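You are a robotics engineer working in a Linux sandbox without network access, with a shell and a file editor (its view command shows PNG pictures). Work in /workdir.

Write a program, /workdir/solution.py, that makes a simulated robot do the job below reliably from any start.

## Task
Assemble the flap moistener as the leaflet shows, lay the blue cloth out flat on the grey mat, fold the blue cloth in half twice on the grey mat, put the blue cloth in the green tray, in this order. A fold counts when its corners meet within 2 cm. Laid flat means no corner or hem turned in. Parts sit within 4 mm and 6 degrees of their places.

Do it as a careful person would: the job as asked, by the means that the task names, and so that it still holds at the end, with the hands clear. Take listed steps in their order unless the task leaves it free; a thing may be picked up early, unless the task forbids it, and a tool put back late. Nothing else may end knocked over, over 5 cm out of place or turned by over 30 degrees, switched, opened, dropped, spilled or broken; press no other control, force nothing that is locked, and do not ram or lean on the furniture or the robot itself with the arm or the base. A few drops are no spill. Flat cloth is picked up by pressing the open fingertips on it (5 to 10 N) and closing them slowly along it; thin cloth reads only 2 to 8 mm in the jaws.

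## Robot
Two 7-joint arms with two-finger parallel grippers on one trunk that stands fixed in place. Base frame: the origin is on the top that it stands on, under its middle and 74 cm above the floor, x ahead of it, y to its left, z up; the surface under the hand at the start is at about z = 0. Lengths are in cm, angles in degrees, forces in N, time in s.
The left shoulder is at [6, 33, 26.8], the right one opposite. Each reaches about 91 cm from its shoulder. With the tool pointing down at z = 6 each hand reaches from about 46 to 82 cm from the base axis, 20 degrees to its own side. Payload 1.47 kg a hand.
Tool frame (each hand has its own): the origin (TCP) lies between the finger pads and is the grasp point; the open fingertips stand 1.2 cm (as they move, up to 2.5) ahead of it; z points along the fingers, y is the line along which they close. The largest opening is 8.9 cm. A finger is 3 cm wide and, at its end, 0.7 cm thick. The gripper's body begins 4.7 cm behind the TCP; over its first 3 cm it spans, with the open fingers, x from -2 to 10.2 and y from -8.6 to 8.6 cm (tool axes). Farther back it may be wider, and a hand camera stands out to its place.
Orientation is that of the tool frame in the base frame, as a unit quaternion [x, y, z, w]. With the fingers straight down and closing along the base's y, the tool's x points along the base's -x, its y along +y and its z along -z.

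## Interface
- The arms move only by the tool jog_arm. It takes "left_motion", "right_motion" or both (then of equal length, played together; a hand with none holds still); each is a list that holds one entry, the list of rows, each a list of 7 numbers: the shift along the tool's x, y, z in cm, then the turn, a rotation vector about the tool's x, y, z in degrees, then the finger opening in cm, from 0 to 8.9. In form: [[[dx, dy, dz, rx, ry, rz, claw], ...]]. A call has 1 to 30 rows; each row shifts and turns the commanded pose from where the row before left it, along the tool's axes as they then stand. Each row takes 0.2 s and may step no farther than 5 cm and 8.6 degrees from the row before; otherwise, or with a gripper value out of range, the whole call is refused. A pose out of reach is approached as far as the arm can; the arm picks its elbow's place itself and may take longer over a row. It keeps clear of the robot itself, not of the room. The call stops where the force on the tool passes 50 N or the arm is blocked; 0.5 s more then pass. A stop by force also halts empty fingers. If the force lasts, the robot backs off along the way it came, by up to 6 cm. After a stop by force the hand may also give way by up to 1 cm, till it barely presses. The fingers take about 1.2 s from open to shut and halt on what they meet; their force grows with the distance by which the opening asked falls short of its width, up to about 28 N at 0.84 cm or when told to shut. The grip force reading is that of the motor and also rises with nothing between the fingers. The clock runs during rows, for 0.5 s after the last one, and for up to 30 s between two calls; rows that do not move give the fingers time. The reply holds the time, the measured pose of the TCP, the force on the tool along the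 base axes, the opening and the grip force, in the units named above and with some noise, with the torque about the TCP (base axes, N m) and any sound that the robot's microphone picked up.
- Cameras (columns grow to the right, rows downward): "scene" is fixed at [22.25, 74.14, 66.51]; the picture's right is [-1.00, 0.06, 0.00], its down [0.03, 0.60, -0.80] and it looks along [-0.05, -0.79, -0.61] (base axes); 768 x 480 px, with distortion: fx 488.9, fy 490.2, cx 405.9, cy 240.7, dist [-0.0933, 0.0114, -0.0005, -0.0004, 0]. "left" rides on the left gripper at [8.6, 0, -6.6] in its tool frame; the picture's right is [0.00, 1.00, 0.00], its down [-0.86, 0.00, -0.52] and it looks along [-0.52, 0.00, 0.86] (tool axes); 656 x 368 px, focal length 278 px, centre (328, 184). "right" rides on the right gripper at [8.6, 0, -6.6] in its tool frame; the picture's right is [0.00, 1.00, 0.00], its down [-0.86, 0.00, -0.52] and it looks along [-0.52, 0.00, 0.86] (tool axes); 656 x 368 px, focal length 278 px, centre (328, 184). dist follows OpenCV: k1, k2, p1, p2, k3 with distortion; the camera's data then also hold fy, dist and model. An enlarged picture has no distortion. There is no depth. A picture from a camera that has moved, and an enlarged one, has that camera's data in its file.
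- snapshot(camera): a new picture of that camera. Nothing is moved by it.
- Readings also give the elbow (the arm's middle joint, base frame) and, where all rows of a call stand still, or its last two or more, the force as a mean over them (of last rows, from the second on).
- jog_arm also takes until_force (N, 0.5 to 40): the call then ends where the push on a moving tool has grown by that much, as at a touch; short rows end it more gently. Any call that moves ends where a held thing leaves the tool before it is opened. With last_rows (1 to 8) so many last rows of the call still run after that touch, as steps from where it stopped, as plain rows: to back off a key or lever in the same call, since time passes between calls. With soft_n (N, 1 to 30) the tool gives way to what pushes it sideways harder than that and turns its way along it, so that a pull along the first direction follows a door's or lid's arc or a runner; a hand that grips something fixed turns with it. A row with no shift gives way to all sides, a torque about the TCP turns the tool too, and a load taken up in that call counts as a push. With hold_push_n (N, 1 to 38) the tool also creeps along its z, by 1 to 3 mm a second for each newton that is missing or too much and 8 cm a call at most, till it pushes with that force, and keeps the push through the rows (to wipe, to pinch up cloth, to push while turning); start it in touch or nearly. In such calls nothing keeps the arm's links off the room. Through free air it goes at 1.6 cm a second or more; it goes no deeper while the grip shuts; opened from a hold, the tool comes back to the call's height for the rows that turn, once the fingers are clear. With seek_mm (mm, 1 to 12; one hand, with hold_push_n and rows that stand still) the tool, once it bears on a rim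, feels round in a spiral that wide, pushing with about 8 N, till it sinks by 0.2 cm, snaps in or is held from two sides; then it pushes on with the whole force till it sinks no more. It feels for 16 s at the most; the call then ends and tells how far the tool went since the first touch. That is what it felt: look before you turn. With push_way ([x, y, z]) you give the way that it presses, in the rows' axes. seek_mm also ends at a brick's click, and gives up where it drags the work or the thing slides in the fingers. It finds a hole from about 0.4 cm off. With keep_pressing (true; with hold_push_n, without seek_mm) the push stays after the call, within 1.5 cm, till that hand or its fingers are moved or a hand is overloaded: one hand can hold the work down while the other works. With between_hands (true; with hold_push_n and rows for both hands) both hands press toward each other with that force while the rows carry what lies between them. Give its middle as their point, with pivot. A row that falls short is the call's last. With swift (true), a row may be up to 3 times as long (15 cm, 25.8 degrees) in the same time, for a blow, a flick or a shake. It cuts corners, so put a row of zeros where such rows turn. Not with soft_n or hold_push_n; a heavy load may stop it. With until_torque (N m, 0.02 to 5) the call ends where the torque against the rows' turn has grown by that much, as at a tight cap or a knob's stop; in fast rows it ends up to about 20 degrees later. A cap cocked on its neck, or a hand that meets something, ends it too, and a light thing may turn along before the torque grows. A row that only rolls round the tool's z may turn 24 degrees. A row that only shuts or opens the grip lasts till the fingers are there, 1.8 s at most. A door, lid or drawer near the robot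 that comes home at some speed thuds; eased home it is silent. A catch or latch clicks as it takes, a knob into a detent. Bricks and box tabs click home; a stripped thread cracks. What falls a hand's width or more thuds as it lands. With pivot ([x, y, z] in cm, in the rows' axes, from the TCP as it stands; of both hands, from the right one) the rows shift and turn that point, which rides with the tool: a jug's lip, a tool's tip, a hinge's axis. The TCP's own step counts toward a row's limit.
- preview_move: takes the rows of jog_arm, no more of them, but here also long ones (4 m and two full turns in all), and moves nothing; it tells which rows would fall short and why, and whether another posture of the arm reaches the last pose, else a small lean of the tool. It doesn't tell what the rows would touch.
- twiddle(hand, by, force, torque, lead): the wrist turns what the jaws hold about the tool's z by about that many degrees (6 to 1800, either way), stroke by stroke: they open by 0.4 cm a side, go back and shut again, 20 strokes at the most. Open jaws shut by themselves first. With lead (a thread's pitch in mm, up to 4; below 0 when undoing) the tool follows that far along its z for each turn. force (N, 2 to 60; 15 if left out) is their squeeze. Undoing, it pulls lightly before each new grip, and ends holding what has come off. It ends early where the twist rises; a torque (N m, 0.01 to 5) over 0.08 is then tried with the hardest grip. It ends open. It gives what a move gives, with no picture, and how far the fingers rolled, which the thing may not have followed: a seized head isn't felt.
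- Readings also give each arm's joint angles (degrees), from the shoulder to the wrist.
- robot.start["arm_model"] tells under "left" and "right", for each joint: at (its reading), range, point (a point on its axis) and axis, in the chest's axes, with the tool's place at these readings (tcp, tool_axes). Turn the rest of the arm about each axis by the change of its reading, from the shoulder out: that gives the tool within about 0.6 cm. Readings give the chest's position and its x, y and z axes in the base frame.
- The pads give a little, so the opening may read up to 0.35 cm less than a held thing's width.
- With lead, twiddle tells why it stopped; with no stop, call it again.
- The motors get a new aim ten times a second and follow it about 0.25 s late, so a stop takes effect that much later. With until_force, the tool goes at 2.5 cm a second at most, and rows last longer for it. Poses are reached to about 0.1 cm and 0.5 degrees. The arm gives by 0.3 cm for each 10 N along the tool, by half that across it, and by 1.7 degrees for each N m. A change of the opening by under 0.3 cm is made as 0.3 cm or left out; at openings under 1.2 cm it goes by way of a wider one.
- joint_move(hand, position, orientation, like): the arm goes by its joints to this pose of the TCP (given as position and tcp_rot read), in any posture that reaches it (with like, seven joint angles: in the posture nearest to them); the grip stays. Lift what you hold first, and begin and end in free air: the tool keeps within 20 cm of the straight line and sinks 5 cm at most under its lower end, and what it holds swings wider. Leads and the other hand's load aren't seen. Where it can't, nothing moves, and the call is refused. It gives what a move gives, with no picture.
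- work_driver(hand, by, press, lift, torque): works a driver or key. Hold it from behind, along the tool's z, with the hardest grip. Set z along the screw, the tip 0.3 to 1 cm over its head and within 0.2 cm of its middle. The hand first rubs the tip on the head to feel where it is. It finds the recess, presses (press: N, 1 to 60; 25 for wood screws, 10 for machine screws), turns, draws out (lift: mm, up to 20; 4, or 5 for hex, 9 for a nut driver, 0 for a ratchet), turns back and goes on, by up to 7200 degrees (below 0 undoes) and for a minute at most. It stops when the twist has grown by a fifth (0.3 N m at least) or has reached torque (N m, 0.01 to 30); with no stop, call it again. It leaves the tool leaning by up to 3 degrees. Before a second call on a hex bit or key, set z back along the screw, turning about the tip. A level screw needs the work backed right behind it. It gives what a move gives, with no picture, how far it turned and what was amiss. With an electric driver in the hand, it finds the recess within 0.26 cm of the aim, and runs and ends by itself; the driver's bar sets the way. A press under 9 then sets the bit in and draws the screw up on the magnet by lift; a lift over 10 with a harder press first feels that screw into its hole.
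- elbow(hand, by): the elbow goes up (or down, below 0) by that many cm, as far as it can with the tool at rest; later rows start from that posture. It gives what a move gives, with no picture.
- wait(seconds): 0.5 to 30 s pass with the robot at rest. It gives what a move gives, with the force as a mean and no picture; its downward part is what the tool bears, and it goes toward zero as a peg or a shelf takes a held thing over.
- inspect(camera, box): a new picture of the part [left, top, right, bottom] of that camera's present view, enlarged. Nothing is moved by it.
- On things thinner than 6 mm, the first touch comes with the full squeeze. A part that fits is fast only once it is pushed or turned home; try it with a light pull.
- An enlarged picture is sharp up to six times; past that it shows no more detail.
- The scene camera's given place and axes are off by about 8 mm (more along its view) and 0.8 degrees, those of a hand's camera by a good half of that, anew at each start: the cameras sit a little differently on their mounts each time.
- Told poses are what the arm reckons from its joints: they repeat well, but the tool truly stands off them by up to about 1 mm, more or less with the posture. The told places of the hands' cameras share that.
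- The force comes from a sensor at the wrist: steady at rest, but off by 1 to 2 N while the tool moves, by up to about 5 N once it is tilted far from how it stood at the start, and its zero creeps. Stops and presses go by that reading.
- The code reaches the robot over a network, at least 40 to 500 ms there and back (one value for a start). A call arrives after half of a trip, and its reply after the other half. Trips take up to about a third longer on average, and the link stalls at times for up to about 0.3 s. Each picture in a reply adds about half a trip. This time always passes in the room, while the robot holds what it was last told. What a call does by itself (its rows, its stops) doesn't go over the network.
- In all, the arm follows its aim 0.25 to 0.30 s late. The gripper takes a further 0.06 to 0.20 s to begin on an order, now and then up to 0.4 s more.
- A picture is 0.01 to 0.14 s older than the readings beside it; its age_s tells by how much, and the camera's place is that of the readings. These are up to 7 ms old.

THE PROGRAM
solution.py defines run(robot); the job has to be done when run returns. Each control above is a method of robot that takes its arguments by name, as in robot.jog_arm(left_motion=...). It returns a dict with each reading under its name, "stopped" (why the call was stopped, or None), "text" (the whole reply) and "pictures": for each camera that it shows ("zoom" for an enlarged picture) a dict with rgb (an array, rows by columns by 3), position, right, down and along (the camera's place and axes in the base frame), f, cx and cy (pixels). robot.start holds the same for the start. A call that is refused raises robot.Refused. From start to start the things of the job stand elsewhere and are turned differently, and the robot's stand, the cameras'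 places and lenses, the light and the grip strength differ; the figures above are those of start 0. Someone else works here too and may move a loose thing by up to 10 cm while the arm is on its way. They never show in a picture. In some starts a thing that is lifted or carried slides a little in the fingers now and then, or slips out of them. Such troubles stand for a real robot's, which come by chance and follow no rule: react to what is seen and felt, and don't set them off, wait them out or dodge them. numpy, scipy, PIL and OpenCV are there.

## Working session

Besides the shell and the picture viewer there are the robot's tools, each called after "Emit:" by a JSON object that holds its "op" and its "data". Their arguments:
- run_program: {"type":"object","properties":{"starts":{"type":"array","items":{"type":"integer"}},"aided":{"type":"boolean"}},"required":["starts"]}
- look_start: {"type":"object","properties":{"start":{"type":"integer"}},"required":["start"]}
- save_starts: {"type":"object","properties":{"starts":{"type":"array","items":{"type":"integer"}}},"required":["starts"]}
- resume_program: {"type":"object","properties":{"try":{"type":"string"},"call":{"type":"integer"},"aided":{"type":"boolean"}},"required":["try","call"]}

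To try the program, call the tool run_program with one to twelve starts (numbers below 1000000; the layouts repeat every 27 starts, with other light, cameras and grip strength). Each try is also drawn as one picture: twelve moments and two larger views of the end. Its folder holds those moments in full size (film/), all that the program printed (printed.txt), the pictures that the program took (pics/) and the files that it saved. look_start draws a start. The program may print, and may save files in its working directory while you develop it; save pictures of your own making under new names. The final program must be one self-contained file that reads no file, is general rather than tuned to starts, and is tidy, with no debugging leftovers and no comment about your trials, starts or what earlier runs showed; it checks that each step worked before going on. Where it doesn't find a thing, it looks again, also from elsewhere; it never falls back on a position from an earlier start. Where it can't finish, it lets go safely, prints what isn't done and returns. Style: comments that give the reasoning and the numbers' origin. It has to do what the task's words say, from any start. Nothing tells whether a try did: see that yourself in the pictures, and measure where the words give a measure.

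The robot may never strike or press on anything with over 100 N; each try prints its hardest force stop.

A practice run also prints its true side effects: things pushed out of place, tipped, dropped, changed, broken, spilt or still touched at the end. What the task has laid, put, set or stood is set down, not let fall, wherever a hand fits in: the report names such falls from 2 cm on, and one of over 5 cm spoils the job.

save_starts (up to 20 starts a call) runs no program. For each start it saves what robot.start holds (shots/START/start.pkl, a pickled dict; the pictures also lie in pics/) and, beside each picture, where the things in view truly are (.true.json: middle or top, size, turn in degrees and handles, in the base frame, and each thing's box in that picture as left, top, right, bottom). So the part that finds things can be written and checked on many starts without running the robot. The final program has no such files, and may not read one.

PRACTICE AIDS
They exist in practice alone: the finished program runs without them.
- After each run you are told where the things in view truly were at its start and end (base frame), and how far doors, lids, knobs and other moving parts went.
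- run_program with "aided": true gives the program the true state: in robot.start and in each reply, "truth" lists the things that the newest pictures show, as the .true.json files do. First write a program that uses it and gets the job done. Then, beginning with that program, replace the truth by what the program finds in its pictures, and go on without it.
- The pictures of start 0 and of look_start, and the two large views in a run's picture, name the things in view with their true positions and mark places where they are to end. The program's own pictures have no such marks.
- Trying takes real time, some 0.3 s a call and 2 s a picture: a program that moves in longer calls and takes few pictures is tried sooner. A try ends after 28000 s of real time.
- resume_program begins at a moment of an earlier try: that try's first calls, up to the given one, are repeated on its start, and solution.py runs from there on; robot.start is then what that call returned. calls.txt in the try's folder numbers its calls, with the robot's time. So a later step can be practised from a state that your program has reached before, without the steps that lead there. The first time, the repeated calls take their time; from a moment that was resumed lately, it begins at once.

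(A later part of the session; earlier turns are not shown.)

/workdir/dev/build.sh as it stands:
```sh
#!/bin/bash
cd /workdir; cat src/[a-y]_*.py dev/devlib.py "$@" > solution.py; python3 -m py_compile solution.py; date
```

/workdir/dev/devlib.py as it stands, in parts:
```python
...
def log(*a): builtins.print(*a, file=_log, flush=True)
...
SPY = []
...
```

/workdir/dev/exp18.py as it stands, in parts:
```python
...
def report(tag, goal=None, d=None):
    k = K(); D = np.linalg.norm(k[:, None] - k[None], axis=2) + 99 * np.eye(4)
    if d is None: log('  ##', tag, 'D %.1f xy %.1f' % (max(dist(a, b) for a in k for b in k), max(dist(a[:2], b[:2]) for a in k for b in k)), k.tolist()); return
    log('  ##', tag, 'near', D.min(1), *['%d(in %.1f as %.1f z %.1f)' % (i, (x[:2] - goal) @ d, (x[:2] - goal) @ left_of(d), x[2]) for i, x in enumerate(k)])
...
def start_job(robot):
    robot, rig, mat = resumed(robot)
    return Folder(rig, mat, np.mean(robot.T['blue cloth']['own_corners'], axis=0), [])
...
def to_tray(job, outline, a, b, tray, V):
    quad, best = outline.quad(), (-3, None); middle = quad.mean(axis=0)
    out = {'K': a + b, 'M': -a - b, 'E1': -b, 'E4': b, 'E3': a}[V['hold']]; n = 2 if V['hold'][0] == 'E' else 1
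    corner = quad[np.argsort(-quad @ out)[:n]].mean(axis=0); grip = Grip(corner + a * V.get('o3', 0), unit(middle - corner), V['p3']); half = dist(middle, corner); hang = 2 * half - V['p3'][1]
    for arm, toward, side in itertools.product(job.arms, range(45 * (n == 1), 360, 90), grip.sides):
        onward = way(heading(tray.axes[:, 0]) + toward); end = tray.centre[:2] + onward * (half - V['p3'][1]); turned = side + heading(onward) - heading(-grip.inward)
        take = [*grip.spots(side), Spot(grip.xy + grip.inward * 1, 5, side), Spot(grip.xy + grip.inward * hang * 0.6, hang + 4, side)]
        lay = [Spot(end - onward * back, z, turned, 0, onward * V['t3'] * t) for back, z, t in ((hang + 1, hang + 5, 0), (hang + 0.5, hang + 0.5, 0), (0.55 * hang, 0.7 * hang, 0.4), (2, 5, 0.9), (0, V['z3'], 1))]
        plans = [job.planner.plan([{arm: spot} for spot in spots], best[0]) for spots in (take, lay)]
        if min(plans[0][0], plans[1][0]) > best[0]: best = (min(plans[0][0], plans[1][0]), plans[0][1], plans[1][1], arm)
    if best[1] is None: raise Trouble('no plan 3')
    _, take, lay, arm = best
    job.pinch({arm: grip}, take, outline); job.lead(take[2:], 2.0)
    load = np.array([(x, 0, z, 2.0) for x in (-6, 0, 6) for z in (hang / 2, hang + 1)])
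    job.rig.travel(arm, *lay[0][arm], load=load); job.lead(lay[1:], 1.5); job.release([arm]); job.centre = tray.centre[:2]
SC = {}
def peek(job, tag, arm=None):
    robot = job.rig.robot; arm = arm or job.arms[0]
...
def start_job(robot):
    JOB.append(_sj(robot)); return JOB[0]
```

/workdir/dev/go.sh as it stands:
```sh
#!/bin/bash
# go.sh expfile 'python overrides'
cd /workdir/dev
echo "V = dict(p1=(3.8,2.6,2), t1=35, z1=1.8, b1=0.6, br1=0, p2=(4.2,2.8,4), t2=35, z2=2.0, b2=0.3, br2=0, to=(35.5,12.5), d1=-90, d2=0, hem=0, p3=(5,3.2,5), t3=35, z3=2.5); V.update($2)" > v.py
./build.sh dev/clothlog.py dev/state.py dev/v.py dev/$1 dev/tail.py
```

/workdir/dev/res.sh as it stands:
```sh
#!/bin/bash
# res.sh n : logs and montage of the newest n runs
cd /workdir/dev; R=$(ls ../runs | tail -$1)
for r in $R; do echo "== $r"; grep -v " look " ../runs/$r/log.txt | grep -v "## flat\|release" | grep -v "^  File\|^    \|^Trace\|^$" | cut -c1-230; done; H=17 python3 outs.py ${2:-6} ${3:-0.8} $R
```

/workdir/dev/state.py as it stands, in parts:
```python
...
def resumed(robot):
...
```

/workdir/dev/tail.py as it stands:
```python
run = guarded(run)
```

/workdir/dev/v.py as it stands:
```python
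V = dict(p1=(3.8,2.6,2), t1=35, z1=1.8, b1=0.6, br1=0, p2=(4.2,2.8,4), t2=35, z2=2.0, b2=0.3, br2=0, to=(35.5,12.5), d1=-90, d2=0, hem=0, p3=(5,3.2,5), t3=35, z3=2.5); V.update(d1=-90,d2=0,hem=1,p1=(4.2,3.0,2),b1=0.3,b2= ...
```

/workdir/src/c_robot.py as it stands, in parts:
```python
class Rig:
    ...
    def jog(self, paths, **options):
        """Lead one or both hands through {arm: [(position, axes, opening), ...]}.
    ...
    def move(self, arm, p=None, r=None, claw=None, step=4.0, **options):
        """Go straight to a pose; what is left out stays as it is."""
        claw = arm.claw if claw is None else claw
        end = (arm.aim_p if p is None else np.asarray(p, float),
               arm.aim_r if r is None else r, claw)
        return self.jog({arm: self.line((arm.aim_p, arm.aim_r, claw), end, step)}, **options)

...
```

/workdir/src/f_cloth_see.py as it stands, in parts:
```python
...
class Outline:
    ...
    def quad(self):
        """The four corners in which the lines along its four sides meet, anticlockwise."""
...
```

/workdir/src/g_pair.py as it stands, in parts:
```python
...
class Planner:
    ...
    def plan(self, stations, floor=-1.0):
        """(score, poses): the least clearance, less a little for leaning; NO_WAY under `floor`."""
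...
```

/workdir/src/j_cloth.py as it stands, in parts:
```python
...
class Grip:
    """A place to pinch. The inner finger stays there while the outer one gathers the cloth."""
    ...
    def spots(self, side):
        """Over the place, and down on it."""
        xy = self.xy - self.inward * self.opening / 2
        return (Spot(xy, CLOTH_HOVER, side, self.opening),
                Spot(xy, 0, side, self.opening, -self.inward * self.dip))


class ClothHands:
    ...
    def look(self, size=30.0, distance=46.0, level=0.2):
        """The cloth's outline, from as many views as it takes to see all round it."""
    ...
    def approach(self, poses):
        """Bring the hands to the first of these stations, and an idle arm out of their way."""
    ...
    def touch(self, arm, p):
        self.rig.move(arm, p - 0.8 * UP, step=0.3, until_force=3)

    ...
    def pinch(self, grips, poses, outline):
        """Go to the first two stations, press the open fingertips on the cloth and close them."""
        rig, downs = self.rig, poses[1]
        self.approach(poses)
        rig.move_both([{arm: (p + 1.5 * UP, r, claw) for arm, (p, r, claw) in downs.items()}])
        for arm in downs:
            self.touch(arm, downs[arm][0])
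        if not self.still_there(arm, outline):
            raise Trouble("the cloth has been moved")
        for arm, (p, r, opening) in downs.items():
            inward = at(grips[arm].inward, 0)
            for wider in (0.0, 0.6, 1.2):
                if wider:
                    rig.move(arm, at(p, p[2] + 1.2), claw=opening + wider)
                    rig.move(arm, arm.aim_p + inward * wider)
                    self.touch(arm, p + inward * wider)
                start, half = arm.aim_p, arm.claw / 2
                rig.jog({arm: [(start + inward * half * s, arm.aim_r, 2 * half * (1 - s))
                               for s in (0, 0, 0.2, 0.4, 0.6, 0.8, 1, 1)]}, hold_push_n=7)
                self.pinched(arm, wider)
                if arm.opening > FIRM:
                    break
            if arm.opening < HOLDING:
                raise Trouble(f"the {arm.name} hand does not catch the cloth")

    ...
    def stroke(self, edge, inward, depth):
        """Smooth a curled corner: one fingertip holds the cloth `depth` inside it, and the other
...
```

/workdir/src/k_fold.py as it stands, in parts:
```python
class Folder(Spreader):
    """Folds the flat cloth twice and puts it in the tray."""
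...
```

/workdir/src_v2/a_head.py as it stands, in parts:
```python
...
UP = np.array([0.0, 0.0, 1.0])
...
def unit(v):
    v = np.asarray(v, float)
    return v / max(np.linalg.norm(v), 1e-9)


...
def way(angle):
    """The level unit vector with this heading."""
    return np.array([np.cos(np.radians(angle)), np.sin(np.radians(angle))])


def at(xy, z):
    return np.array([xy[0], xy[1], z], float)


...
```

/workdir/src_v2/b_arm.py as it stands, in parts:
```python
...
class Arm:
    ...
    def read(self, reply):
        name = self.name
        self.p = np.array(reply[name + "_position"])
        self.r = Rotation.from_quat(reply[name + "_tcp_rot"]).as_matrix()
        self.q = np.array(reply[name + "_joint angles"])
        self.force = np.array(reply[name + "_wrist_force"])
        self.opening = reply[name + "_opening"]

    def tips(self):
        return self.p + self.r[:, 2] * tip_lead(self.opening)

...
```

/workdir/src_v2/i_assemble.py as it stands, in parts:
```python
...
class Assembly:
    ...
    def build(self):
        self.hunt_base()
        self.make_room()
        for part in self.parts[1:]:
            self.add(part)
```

View /workdir/view/a.png

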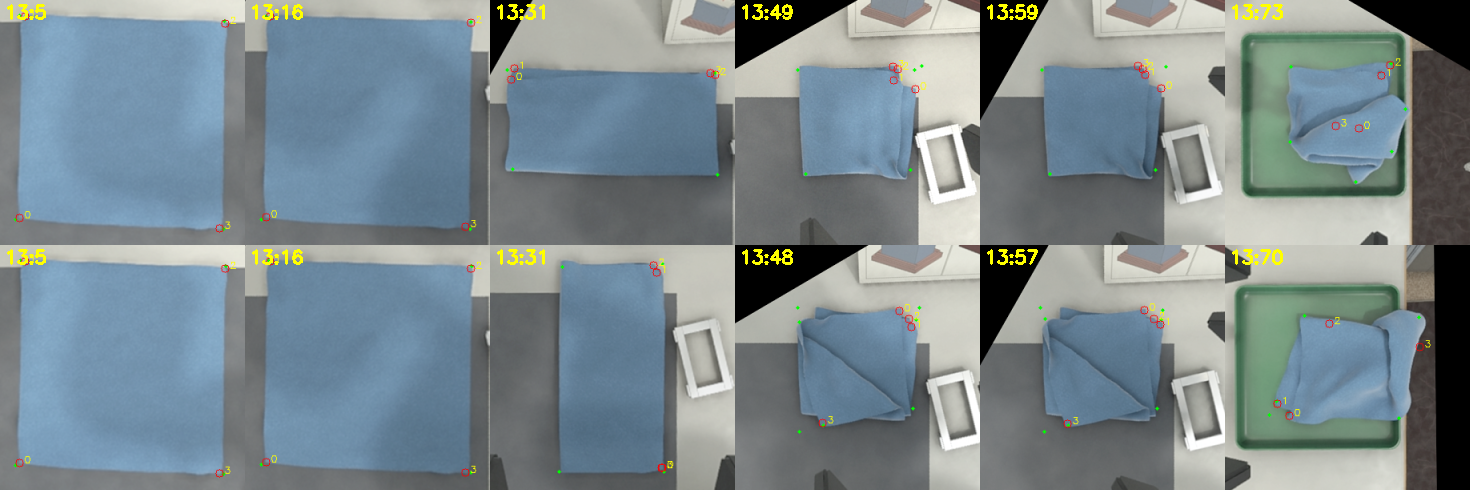

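```bash
cd /workdir/dev; sed -n '204,210p' ../runs/040_start13/calls.txt; wc -l ../runs/040_start13/calls.txt; grep -n "^4[4-8] " ../runs/040_start13/spy.txt | cut -c1-120
cat > exp19.py <<'E'
PEEKS = []
def peek(rig, arm, tag):
    im = rig.robot.inspect(camera=arm.name, box=[178, 200, 478, 368])['pictures']['zoom']['rgb']
    im = cv2.resize((255 * (im[..., ::-1] / 255.) ** 0.6).astype(np.uint8), (328, 184), interpolation=cv2.INTER_AREA); cv2.putText(im, tag, (4, 18), 0, 0.5, (0, 255, 255), 2)
    PEEKS.append(im); n = 5; rows = [np.hstack((PEEKS + [im * 0] * n)[i:i + n]) for i in range(0, len(PEEKS), n)]; cv2.imwrite('peek.png', np.vstack(rows))
    log('   ', tag, arm.tips(), arm.force, SPY[0].T['blue cloth']['own_corners'])
def run(robot):
    robot, rig, mat = resumed(robot); job = Folder(rig, mat, np.mean(robot.T['blue cloth']['own_corners'], axis=0), []); log(V)
    K = np.array([48.9, -2.1]); arm = rig.arms['right']; inward = way(V['in']); o, depth, dip = V['p']
    grip = Grip(K + V.get('off', 0), inward, V['p'])
    poses = max((job.planner.plan([{arm: s} for s in grip.spots(side)]) for side in grip.sides), key=lambda x: x[0])[1]
    job.approach(poses); p, r, _ = poses[1][arm]; log('lean', np.degrees(np.arccos(-r[2, 2])))
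    rig.move(arm, p + 1.5 * UP, r); job.touch(arm, p); peek(rig, arm, 'touch')
    start = arm.aim_p; n = V['rows']; stay = V.get('stay', 1)
    for part in np.array_split(np.arange(1, n + 1) / n, V.get('parts', 3)):
        base = at(start, arm.aim_p[2])
        rig.jog({arm: [(base + at(inward, 0) * o / 2 * s * stay, r, o * (1 - s)) for s in [part[0] - 1 / n, *part] + [1, 1] * int(part[-1] == 1)]}, hold_push_n=V['push'])
        peek(rig, arm, 'o %.2f' % arm.opening)
    rig.move(arm, arm.aim_p + 5 * UP + at(way(135), 0), step=1); peek(rig, arm, 'up o %.2f' % arm.opening)
E
cat > go2.sh <<'E'
#!/bin/bash
cd /workdir/dev
echo "V = {'in': 135, 'p': (6,4,4), 'rows': 18, 'push': 7}; V.update($2)" > v.py
./build.sh dev/clothlog.py dev/state.py dev/v.py dev/$1 dev/tail.py
E
cat > res2.sh <<'E'
#!/bin/bash
cd /workdir/dev; R=$(ls ../runs | tail -$1)
for r in $R; do echo "== $r"; grep -v "^  File\|^Trace\|^$" ../runs/$r/log.txt | cut -c1-200; done
python3 - $R <<'P'
import sys,cv2,numpy as np
ims=[cv2.imread('/workdir/runs/%s/peek.png'%r) for r in sys.argv[1:]]; cv2.imwrite('/workdir/view/b.png',np.vstack([i for i in ims if i is not None]))
P
E
chmod +x go2.sh res2.sh; ./go2.sh exp19.py ''
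```

```text
204 508.5 s jog_arm
205 510.7 s jog_arm
206 513.9 s jog_arm
207 516.9 s jog_arm
208 517.2 s snapshot
209 521.7 s jog_arm
210 524.9 s jog_arm
221 ../runs/040_start13/calls.txt
44:44 156 513.9 jog_arm {} L10 p[44.34, 22.47, 35.72] f[0.4, -1.1, 0.1] o1.51 q[9, -15, 4, 111, 1, 84, -1]
45:45 158 516.9 jog_arm {} R10 p[45.01, 0.91, 18.0] f[0.4, 0.3, -0.1] o8.87 q[27, 11, 5, 113, 27, 57, -103]
46:46 158  snapshot {'camera': 'right'}
47:47 162 521.7 jog_arm {} L4 p[45.84, 32.82, 35.64] f[0.2, -0.5, -0.1] o1.51 q[3, -15, -2, 111, 0, 84, 0]
48:48 164 524.9 jog_arm {} R12 p[48.46, -1.54, 10.77] f[0.1, 0.1, -0.2] o5.0 q[43, 19, -6, 112, 2, 48, -6]
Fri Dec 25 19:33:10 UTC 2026
```

Emit:
{"op": "resume_program", "data": {"try": "040_start13", "call": 208, "aided": true}}

```text
start 13: the program ran to its end; ended at 538 s after 14 calls; force stops 0; side effects: blotting cloth is still touched; picture: runs/043_start13/film.png
truly, at the start (base frame, cm): moistener foot middle [11.2, -6.9, 0.8], turned -97.0 degrees; blue well middle [21.1, -21.2, 2.6], turned -96.0 degrees; felt wick middle [6.6, -19.4, 0.9], turned 94.0 degrees; white roller middle [28.4, -27.7, 2.2], turned -5.0 degrees; steel collar middle [36.2, -7.3, 0.6], turned 14.0 degrees; blue cloth middle [25.8, 22.7, 2.3], its own corners [[21.4, 24.4, 0.4], [24.5, 12.3, 0.2], [22.0, 21.9, 4.5], [22.3, 32.1, 0.1]], 22% lying open; grey mat top [28.3, 19.0, 0.0], turned -90.0 degrees; green tray top [34.4, -45.7, 0.4], turned -90.0 degrees; green tray middle [34.4, -45.7, 1.1], turned -90.0 degrees; roller chock middle [28.6, -27.7, 0.6], turned -96.0 degrees; moistener leaflet middle [63.9, -14.8, 13.3], turned -88.0 degrees
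truly, at the end (base frame, cm): moistener foot middle [11.2, -6.9, 0.8], turned -97.0 degrees; blue well middle [21.1, -21.2, 2.6], turned -96.0 degrees; felt wick middle [6.6, -19.4, 0.9], turned 94.0 degrees; white roller middle [28.4, -27.7, 2.2], turned -5.0 degrees; steel collar middle [36.2, -7.3, 0.6], turned 14.0 degrees; blue cloth middle [42.8, 5.4, 1.6], its own corners [[45.1, 1.0, 7.4], [45.3, 1.7, 6.0], [45.5, 1.6, 4.7], [45.5, 1.6, 5.2]], 22% lying open; grey mat top [28.3, 19.0, 0.0], turned -90.0 degrees; green tray top [34.4, -45.7, 0.4], turned -90.0 degrees; moistener leaflet middle [63.9, -14.8, 13.3], turned -88.0 degrees
```

```bash
cd /workdir/dev; ./go2.sh exp19.py '{"in":90,"off":np.array([-1.8,0]),"p":(5,3.4,5)}'
```

```text
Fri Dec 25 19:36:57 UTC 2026
```

Emit:
{"op": "resume_program", "data": {"try": "040_start13", "call": 208, "aided": true}}

```text
start 13: the program ran to its end; ended at 539 s after 14 calls; force stops 0; side effects: blotting cloth is still touched; picture: runs/044_start13/film.png
truly, at the start (base frame, cm): moistener foot middle [11.2, -6.9, 0.8], turned -97.0 degrees; blue well middle [21.1, -21.2, 2.6], turned -96.0 degrees; felt wick middle [6.6, -19.4, 0.9], turned 94.0 degrees; white roller middle [28.4, -27.7, 2.2], turned -5.0 degrees; steel collar middle [36.2, -7.3, 0.6], turned 14.0 degrees; blue cloth middle [25.8, 22.7, 2.3], its own corners [[21.4, 24.4, 0.4], [24.5, 12.3, 0.2], [22.0, 21.9, 4.5], [22.3, 32.1, 0.1]], 22% lying open; grey mat top [28.3, 19.0, 0.0], turned -90.0 degrees; green tray top [34.4, -45.7, 0.4], turned -90.0 degrees; green tray middle [34.4, -45.7, 1.1], turned -90.0 degrees; roller chock middle [28.6, -27.7, 0.6], turned -96.0 degrees; moistener leaflet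 middle [63.9, -14.8, 13.3], turned -88.0 degrees
truly, at the end (base frame, cm): moistener foot middle [11.2, -6.9, 0.8], turned -97.0 degrees; blue well middle [21.1, -21.2, 2.6], turned -96.0 degrees; felt wick middle [6.6, -19.4, 0.9], turned 94.0 degrees; steel collar middle [36.2, -7.3, 0.6], turned 14.0 degrees; blue cloth middle [43.0, 5.3, 1.5], its own corners [[47.8, 1.8, 5.3], [46.6, 2.0, 6.5], [49.7, -1.5, 0.1], [47.9, 1.9, 4.9]], 25% lying open; grey mat top [28.3, 19.0, 0.0], turned -90.0 degrees; moistener leaflet middle [63.9, -14.8, 13.3], turned -88.0 degrees
```

```bash
cd /workdir/dev; ./go2.sh exp19.py '{"in":45,"off":way(135)*2.2-way(45)*4,"p":(8,8,0),"stay":0}'
```

```text
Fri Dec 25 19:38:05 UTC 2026
```

Emit:
{"op": "resume_program", "data": {"try": "040_start13", "call": 208, "aided": true}}

```text
start 13: the program ran to its end; ended at 543 s after 14 calls; force stops 0; side effects: blotting cloth is still touched; picture: runs/045_start13/film.png
truly, at the start (base frame, cm): moistener foot middle [11.2, -6.9, 0.8], turned -97.0 degrees; blue well middle [21.1, -21.2, 2.6], turned -96.0 degrees; felt wick middle [6.6, -19.4, 0.9], turned 94.0 degrees; white roller middle [28.4, -27.7, 2.2], turned -5.0 degrees; steel collar middle [36.2, -7.3, 0.6], turned 14.0 degrees; blue cloth middle [25.8, 22.7, 2.3], its own corners [[21.4, 24.4, 0.4], [24.5, 12.3, 0.2], [22.0, 21.9, 4.5], [22.3, 32.1, 0.1]], 22% lying open; grey mat top [28.3, 19.0, 0.0], turned -90.0 degrees; green tray top [34.4, -45.7, 0.4], turned -90.0 degrees; green tray middle [34.4, -45.7, 1.1], turned -90.0 degrees; roller chock middle [28.6, -27.7, 0.6], turned -96.0 degrees; moistener leaflet middle [63.9, -14.8, 13.3], turned -88.0 degrees
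truly, at the end (base frame, cm): moistener foot middle [11.2, -6.9, 0.8], turned -97.0 degrees; blue well middle [21.1, -21.2, 2.6], turned -96.0 degrees; felt wick middle [6.6, -19.4, 0.9], turned 94.0 degrees; steel collar middle [36.2, -7.3, 0.6], turned 14.0 degrees; blue cloth middle [42.7, 4.7, 2.6], its own corners [[47.4, -1.0, 8.0], [45.4, 1.4, 7.9], [47.6, -1.5, 4.7], [47.6, -1.3, 6.4]], 19% lying open; grey mat top [28.3, 19.0, 0.0], turned -90.0 degrees; green tray top [34.4, -45.7, 0.4], turned -90.0 degrees; moistener leaflet middle [63.9, -14.8, 13.3], turned -88.0 degrees
```

```bash
cd /workdir/dev; ./res2.sh 3
```

```text
== 043_start13
{'in': 135, 'p': (6, 4, 4), 'rows': 18, 'push': 7}
lean 3.99999999999995
    touch [48.27 -1.39  0.27] [ 0.2 -0.1  1.1] [[48.5, -2.0, 1.6], [47.3, 0.1, 1.7], [48.9, -2.0, 0.1], [49.2, -1.7, 0.3]]
    o 4.09 [47.79 -0.61  0.22] [ 1.3 -1.5  7.1] [[48.7, -2.0, 2.0], [47.6, 0.1, 1.7], [49.1, -1.9, 0.1], [49.4, -1.6, 0.3]]
    o 2.00 [46.76  0.13  0.22] [1.3 0.1 7.3] [[47.1, -0.7, 2.8], [46.7, 0.6, 1.8], [47.6, -0.2, 0.1], [47.6, -0.1, 0.6]]
    o 0.43 [46.11  0.74  0.36] [ 1.1 -0.6  6.9] [[46.0, 0.3, 2.9], [46.2, 1.1, 1.5], [46.5, 1.0, 0.2], [46.5, 1.0, 0.7]]
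    up o 0.43 [45.11  1.39  4.9 ] [0.2 0.3 0.1] [[45.1, 1.0, 7.4], [45.3, 1.7, 6.0], [45.5, 1.6, 4.8], [45.5, 1.6, 5.3]]
== 044_start13
{'in': 90, 'p': (5, 3.4, 5), 'rows': 18, 'push': 7, 'off': array([-1.8,  0. ])}
lean 11.180339887498924
    touch [47.96 -1.1   0.57] [ 0.2 -0.1  1. ] [[48.7, -2.2, 1.0], [47.5, -0.1, 1.6], [48.8, -2.0, 0.1], [49.2, -1.8, 0.2]]
    o 3.31 [48.17 -0.13  0.48] [ 0.1 -1.   6.1] [[48.9, -1.7, 0.4], [47.8, 0.2, 1.5], [49.0, -1.6, 0.1], [49.3, -1.4, 0.2]]
    o 1.64 [48.05  0.57  0.51] [-0.4 -2.1  8.9] [[48.7, -0.1, 0.5], [47.7, 1.2, 2.0], [48.5, -1.2, 0.1], [48.9, -0.2, 0.2]]
    o 0.52 [48.    1.32  0.55] [-0.1 -1.9  7.8] [[48.7, 1.2, 0.6], [47.5, 1.4, 1.8], [49.1, -1.0, 0.1], [48.8, 1.3, 0.3]]
    up o 0.49 [47.09  1.97  5.22] [0.4 0.  0.3] [[47.8, 1.8, 5.3], [46.7, 2.0, 6.5], [49.7, -1.5, 0.1], [47.9, 1.9, 5.0]]
== 045_start13
{'in': 45, 'p': (8, 8, 0), 'rows': 18, 'push': 7, 'off': array([-4.38, -1.27]), 'stay': 0}
lean 0.0
    touch [47.42 -0.49  0.48] [0.6 0.3 1.2] [[48.7, -2.2, 0.8], [47.7, -0.5, 1.8], [48.8, -2.0, 0.1], [49.2, -1.8, 0.2]]
    o 5.40 [47.7  -0.24  0.34] [1.6 1.5 7.5] [[48.0, -2.4, 2.2], [47.4, 0.1, 3.2], [48.2, -2.2, 0.1], [48.3, -2.2, 1.0]]
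    o 2.65 [47.38 -0.51  0.42] [1.8 1.3 7.4] [[48.6, -1.4, 2.4], [46.9, 1.4, 3.6], [48.1, -1.7, 0.1], [47.9, -1.7, 1.7]]
    o 0.49 [47.26 -0.66  0.42] [1.3 0.  5.7] [[48.2, -1.6, 3.4], [46.2, 0.8, 3.3], [48.4, -2.1, 0.1], [48.3, -1.9, 1.8]]
    up o 0.49 [46.48 -0.08  5.07] [0.3 0.3 0. ] [[47.4, -1.0, 8.0], [45.4, 1.4, 8.0], [47.6, -1.5, 4.7], [47.6, -1.3, 6.4]]
```

View /workdir/view/b.png

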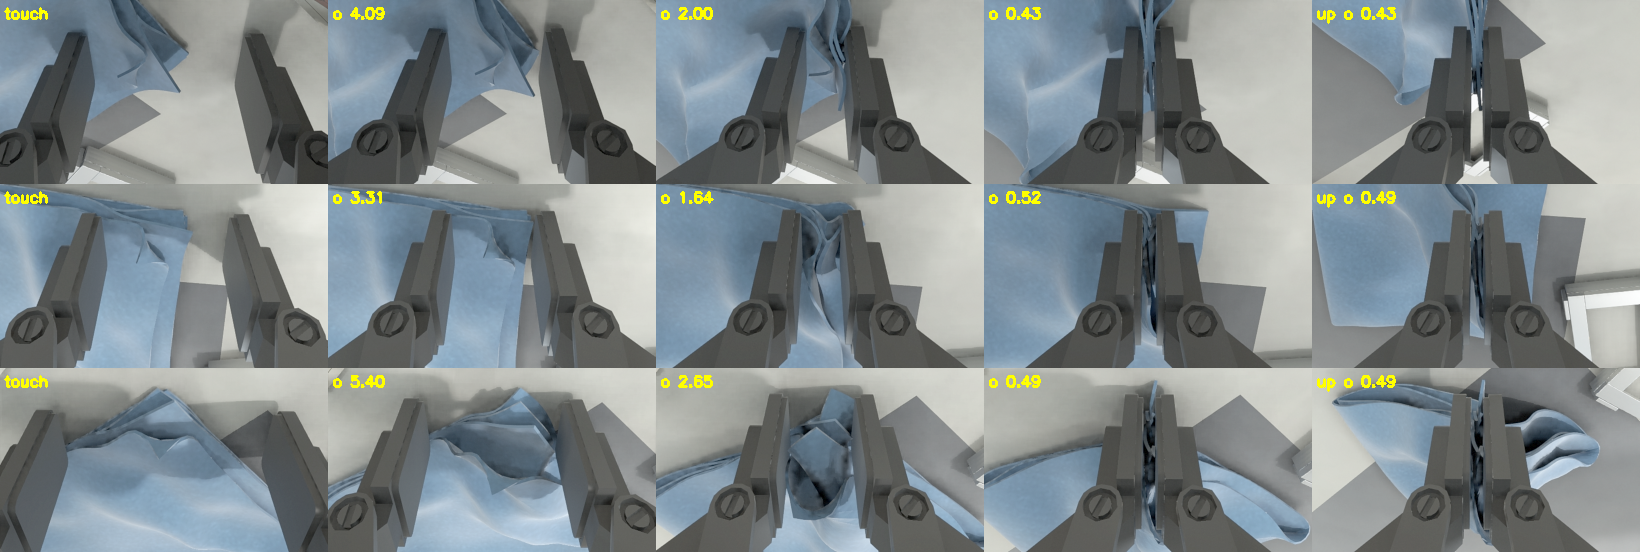

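```bash
cd /workdir
python3 - <<'E'
p='src/j_cloth.py'; s=open(p).read()
s=s.replace("for s in (0, 0, 0.2, 0.4, 0.6, 0.8, 1, 1)]}, hold_push_n=7)","for s in (0, *np.linspace(0, 1, int(6 * half)), 1)]}, hold_push_n=7)")
open(p,'w').write(s)
E
cd dev; cat > exp20.py <<'E'
def run(robot):
    job = start_job(robot); log(V); outline = job.look(16, 28, 0.7); a, b = way(0), way(-90)
    if V.get('s2'):
        c = max(outline.quad(), key=lambda c: c @ (a + b)); job.stroke(c, -unit(a + b), V['s2']); outline = job.look(16, 28, 0.7); report('stroked')
    tray = job.rig.obstacles.pop('tray'); job.planner.known.clear()
    onward = to_tray(job, outline, a, b, tray, V); outline = job.look(20, 30, 1.1); report('tray')
    c = max(outline.quad(), key=lambda c: c @ onward); job.stroke(c, -onward, 7.5); job.look(20, 30, 1.1); report('stroked')
E
python3 - <<'E'
s=open('exp18.py').read()
s=s.replace("plans[1][1], arm)","plans[1][1], arm, onward)").replace("_, take, lay, arm = best","_, take, lay, arm, onward = best").replace("job.centre = tray.centre[:2]\n","job.centre = tray.centre[:2]\n    return onward\n")
s=s.replace("onward * (half - V['p3'][1]);","onward * (half - V['p3'][1] - 1);")
open('exp18.py','w').write(s)
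E
./go.sh 'exp18.py dev/exp20.py' 'hold="K",p3=(6,4,4),t3=0,z3=1.0'
```

```text
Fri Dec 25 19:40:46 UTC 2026
```

Emit:
{"op": "resume_program", "data": {"try": "040_start13", "call": 208, "aided": true}}

```text
start 13: the program ran to its end; ended at 580 s after 27 calls; force stops 0; side effects: none; picture: runs/046_start13/film.png
truly, at the start (base frame, cm): moistener foot middle [11.2, -6.9, 0.8], turned -97.0 degrees; blue well middle [21.1, -21.2, 2.6], turned -96.0 degrees; felt wick middle [6.6, -19.4, 0.9], turned 94.0 degrees; white roller middle [28.4, -27.7, 2.2], turned -5.0 degrees; steel collar middle [36.2, -7.3, 0.6], turned 14.0 degrees; blue cloth middle [25.8, 22.7, 2.3], its own corners [[21.4, 24.4, 0.4], [24.5, 12.3, 0.2], [22.0, 21.9, 4.5], [22.3, 32.1, 0.1]], 22% lying open; grey mat top [28.3, 19.0, 0.0], turned -90.0 degrees; green tray top [34.4, -45.7, 0.4], turned -90.0 degrees; green tray middle [34.4, -45.7, 1.1], turned -90.0 degrees; roller chock middle [28.6, -27.7, 0.6], turned -96.0 degrees; moistener leaflet middle [63.9, -14.8, 13.3], turned -88.0 degrees
truly, at the end (base frame, cm): moistener foot middle [11.2, -6.9, 0.8], turned -97.0 degrees; blue well middle [21.1, -21.2, 2.6], turned -96.0 degrees; felt wick middle [6.6, -19.4, 0.9], turned 94.0 degrees; white roller middle [28.4, -27.7, 2.2], turned -5.0 degrees; steel collar middle [36.2, -7.3, 0.6], turned 14.0 degrees; blue cloth middle [34.4, -48.3, 0.8], its own corners [[29.3, -40.5, 1.0], [29.1, -41.5, 2.3], [29.3, -41.2, 0.5], [29.3, -40.8, 0.5]], 26% lying open; grey mat top [28.3, 19.0, 0.0], turned -90.0 degrees; green tray top [34.4, -45.7, 0.4], turned -90.0 degrees; green tray middle [34.4, -45.7, 1.1], turned -90.0 degrees; roller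 chock middle [28.6, -27.7, 0.6], turned -96.0 degrees; yellow t-shirt middle [28.8, 54.4, 5.2], its own corners (two of the hem, then the upper outer ends) [[38.5, 57.5, 4.9], [38.2, 51.0, 5.5], [31.6, 48.8, 5.0], [31.0, 60.0, 5.0]], the middle of its top edge [38.7, 54.5, 4.7], 28% lying open; folded yellow t-shirt middle [30.6, 53.8, 3.0], turned -89.0 degrees; folded yellow t-shirt middle [30.1, 54.2, 1.0], turned -91.0 degrees
```

```bash
cd /workdir/dev; ./go.sh 'exp18.py dev/exp20.py' 'hold="K",p3=(5.5,3.4,4),t3=45,z3=2.0,s2=6.5'
```

```text
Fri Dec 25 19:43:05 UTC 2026
```

Emit:
{"op": "resume_program", "data": {"try": "040_start13", "call": 208, "aided": true}}

```text
start 13: the program ran to its end; ended at 600 s after 37 calls; force stops 0; side effects: none; picture: runs/047_start13/film.png
truly, at the start (base frame, cm): moistener foot middle [11.2, -6.9, 0.8], turned -97.0 degrees; blue well middle [21.1, -21.2, 2.6], turned -96.0 degrees; felt wick middle [6.6, -19.4, 0.9], turned 94.0 degrees; white roller middle [28.4, -27.7, 2.2], turned -5.0 degrees; steel collar middle [36.2, -7.3, 0.6], turned 14.0 degrees; blue cloth middle [25.8, 22.7, 2.3], its own corners [[21.4, 24.4, 0.4], [24.5, 12.3, 0.2], [22.0, 21.9, 4.5], [22.3, 32.1, 0.1]], 22% lying open; grey mat top [28.3, 19.0, 0.0], turned -90.0 degrees; green tray top [34.4, -45.7, 0.4], turned -90.0 degrees; green tray middle [34.4, -45.7, 1.1], turned -90.0 degrees; roller chock middle [28.6, -27.7, 0.6], turned -96.0 degrees; moistener leaflet middle [63.9, -14.8, 13.3], turned -88.0 degrees
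truly, at the end (base frame, cm): moistener foot middle [11.2, -6.9, 0.8], turned -97.0 degrees; blue well middle [21.1, -21.2, 2.6], turned -96.0 degrees; felt wick middle [6.6, -19.4, 0.9], turned 94.0 degrees; white roller middle [28.4, -27.7, 2.2], turned -5.0 degrees; steel collar middle [36.2, -7.3, 0.6], turned 14.0 degrees; blue cloth middle [34.7, -44.9, 1.1], its own corners [[27.6, -51.7, 1.6], [28.4, -52.2, 2.3], [28.4, -50.0, 0.6], [28.6, -50.3, 0.5]], 25% lying open; grey mat top [28.3, 19.0, 0.0], turned -90.0 degrees; green tray top [34.4, -45.7, 0.4], turned -90.0 degrees; green tray middle [34.4, -45.7, 1.1], turned -90.0 degrees; roller chock middle [28.6, -27.7, 0.6], turned -96.0 degrees; moistener leaflet middle [63.9, -14.8, 13.3], turned -88.0 degrees
```

```bash
cd /workdir/dev; sed -i 's/H=17/H=${H:-17}/' res.sh; H=13 ./res.sh 2 7 0.7 | grep -v "^{"
```

```text
== 046_start13
12 pinched right +0.0 [46.65  1.28  0.38] o 0.43 f [ 0.8 -1.1  6.2] 
  ## tray D 2.8 xy 2.6 [[29.4, -40.7, 1.5], [30.3, -43.1, 2.2], [29.3, -41.3, 0.5], [29.3, -41.1, 0.5]]
  ## stroked D 1.9 xy 1.0 [[29.3, -40.5, 1.0], [29.1, -41.5, 2.3], [29.3, -41.2, 0.5], [29.3, -40.8, 0.5]]
== 047_start13
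  ## stroked D 1.6 xy 0.8 [[48.9, -2.3, 0.7], [48.6, -1.6, 1.6], [49.0, -2.0, 0.1], [49.3, -1.8, 0.2]]
20 pinched right +0.0 [47.74  1.27  0.6 ] o 0.40 f [ 0.8 -0.8  6.6] 
  ## tray D 2.3 xy 1.8 [[27.6, -51.3, 1.4], [28.0, -51.8, 2.4], [28.6, -50.1, 0.9], [28.8, -50.7, 0.5]]
  ## stroked D 2.8 xy 2.2 [[27.6, -51.7, 1.6], [28.4, -52.2, 2.3], [28.4, -50.0, 0.6], [28.6, -50.3, 0.5]]
```

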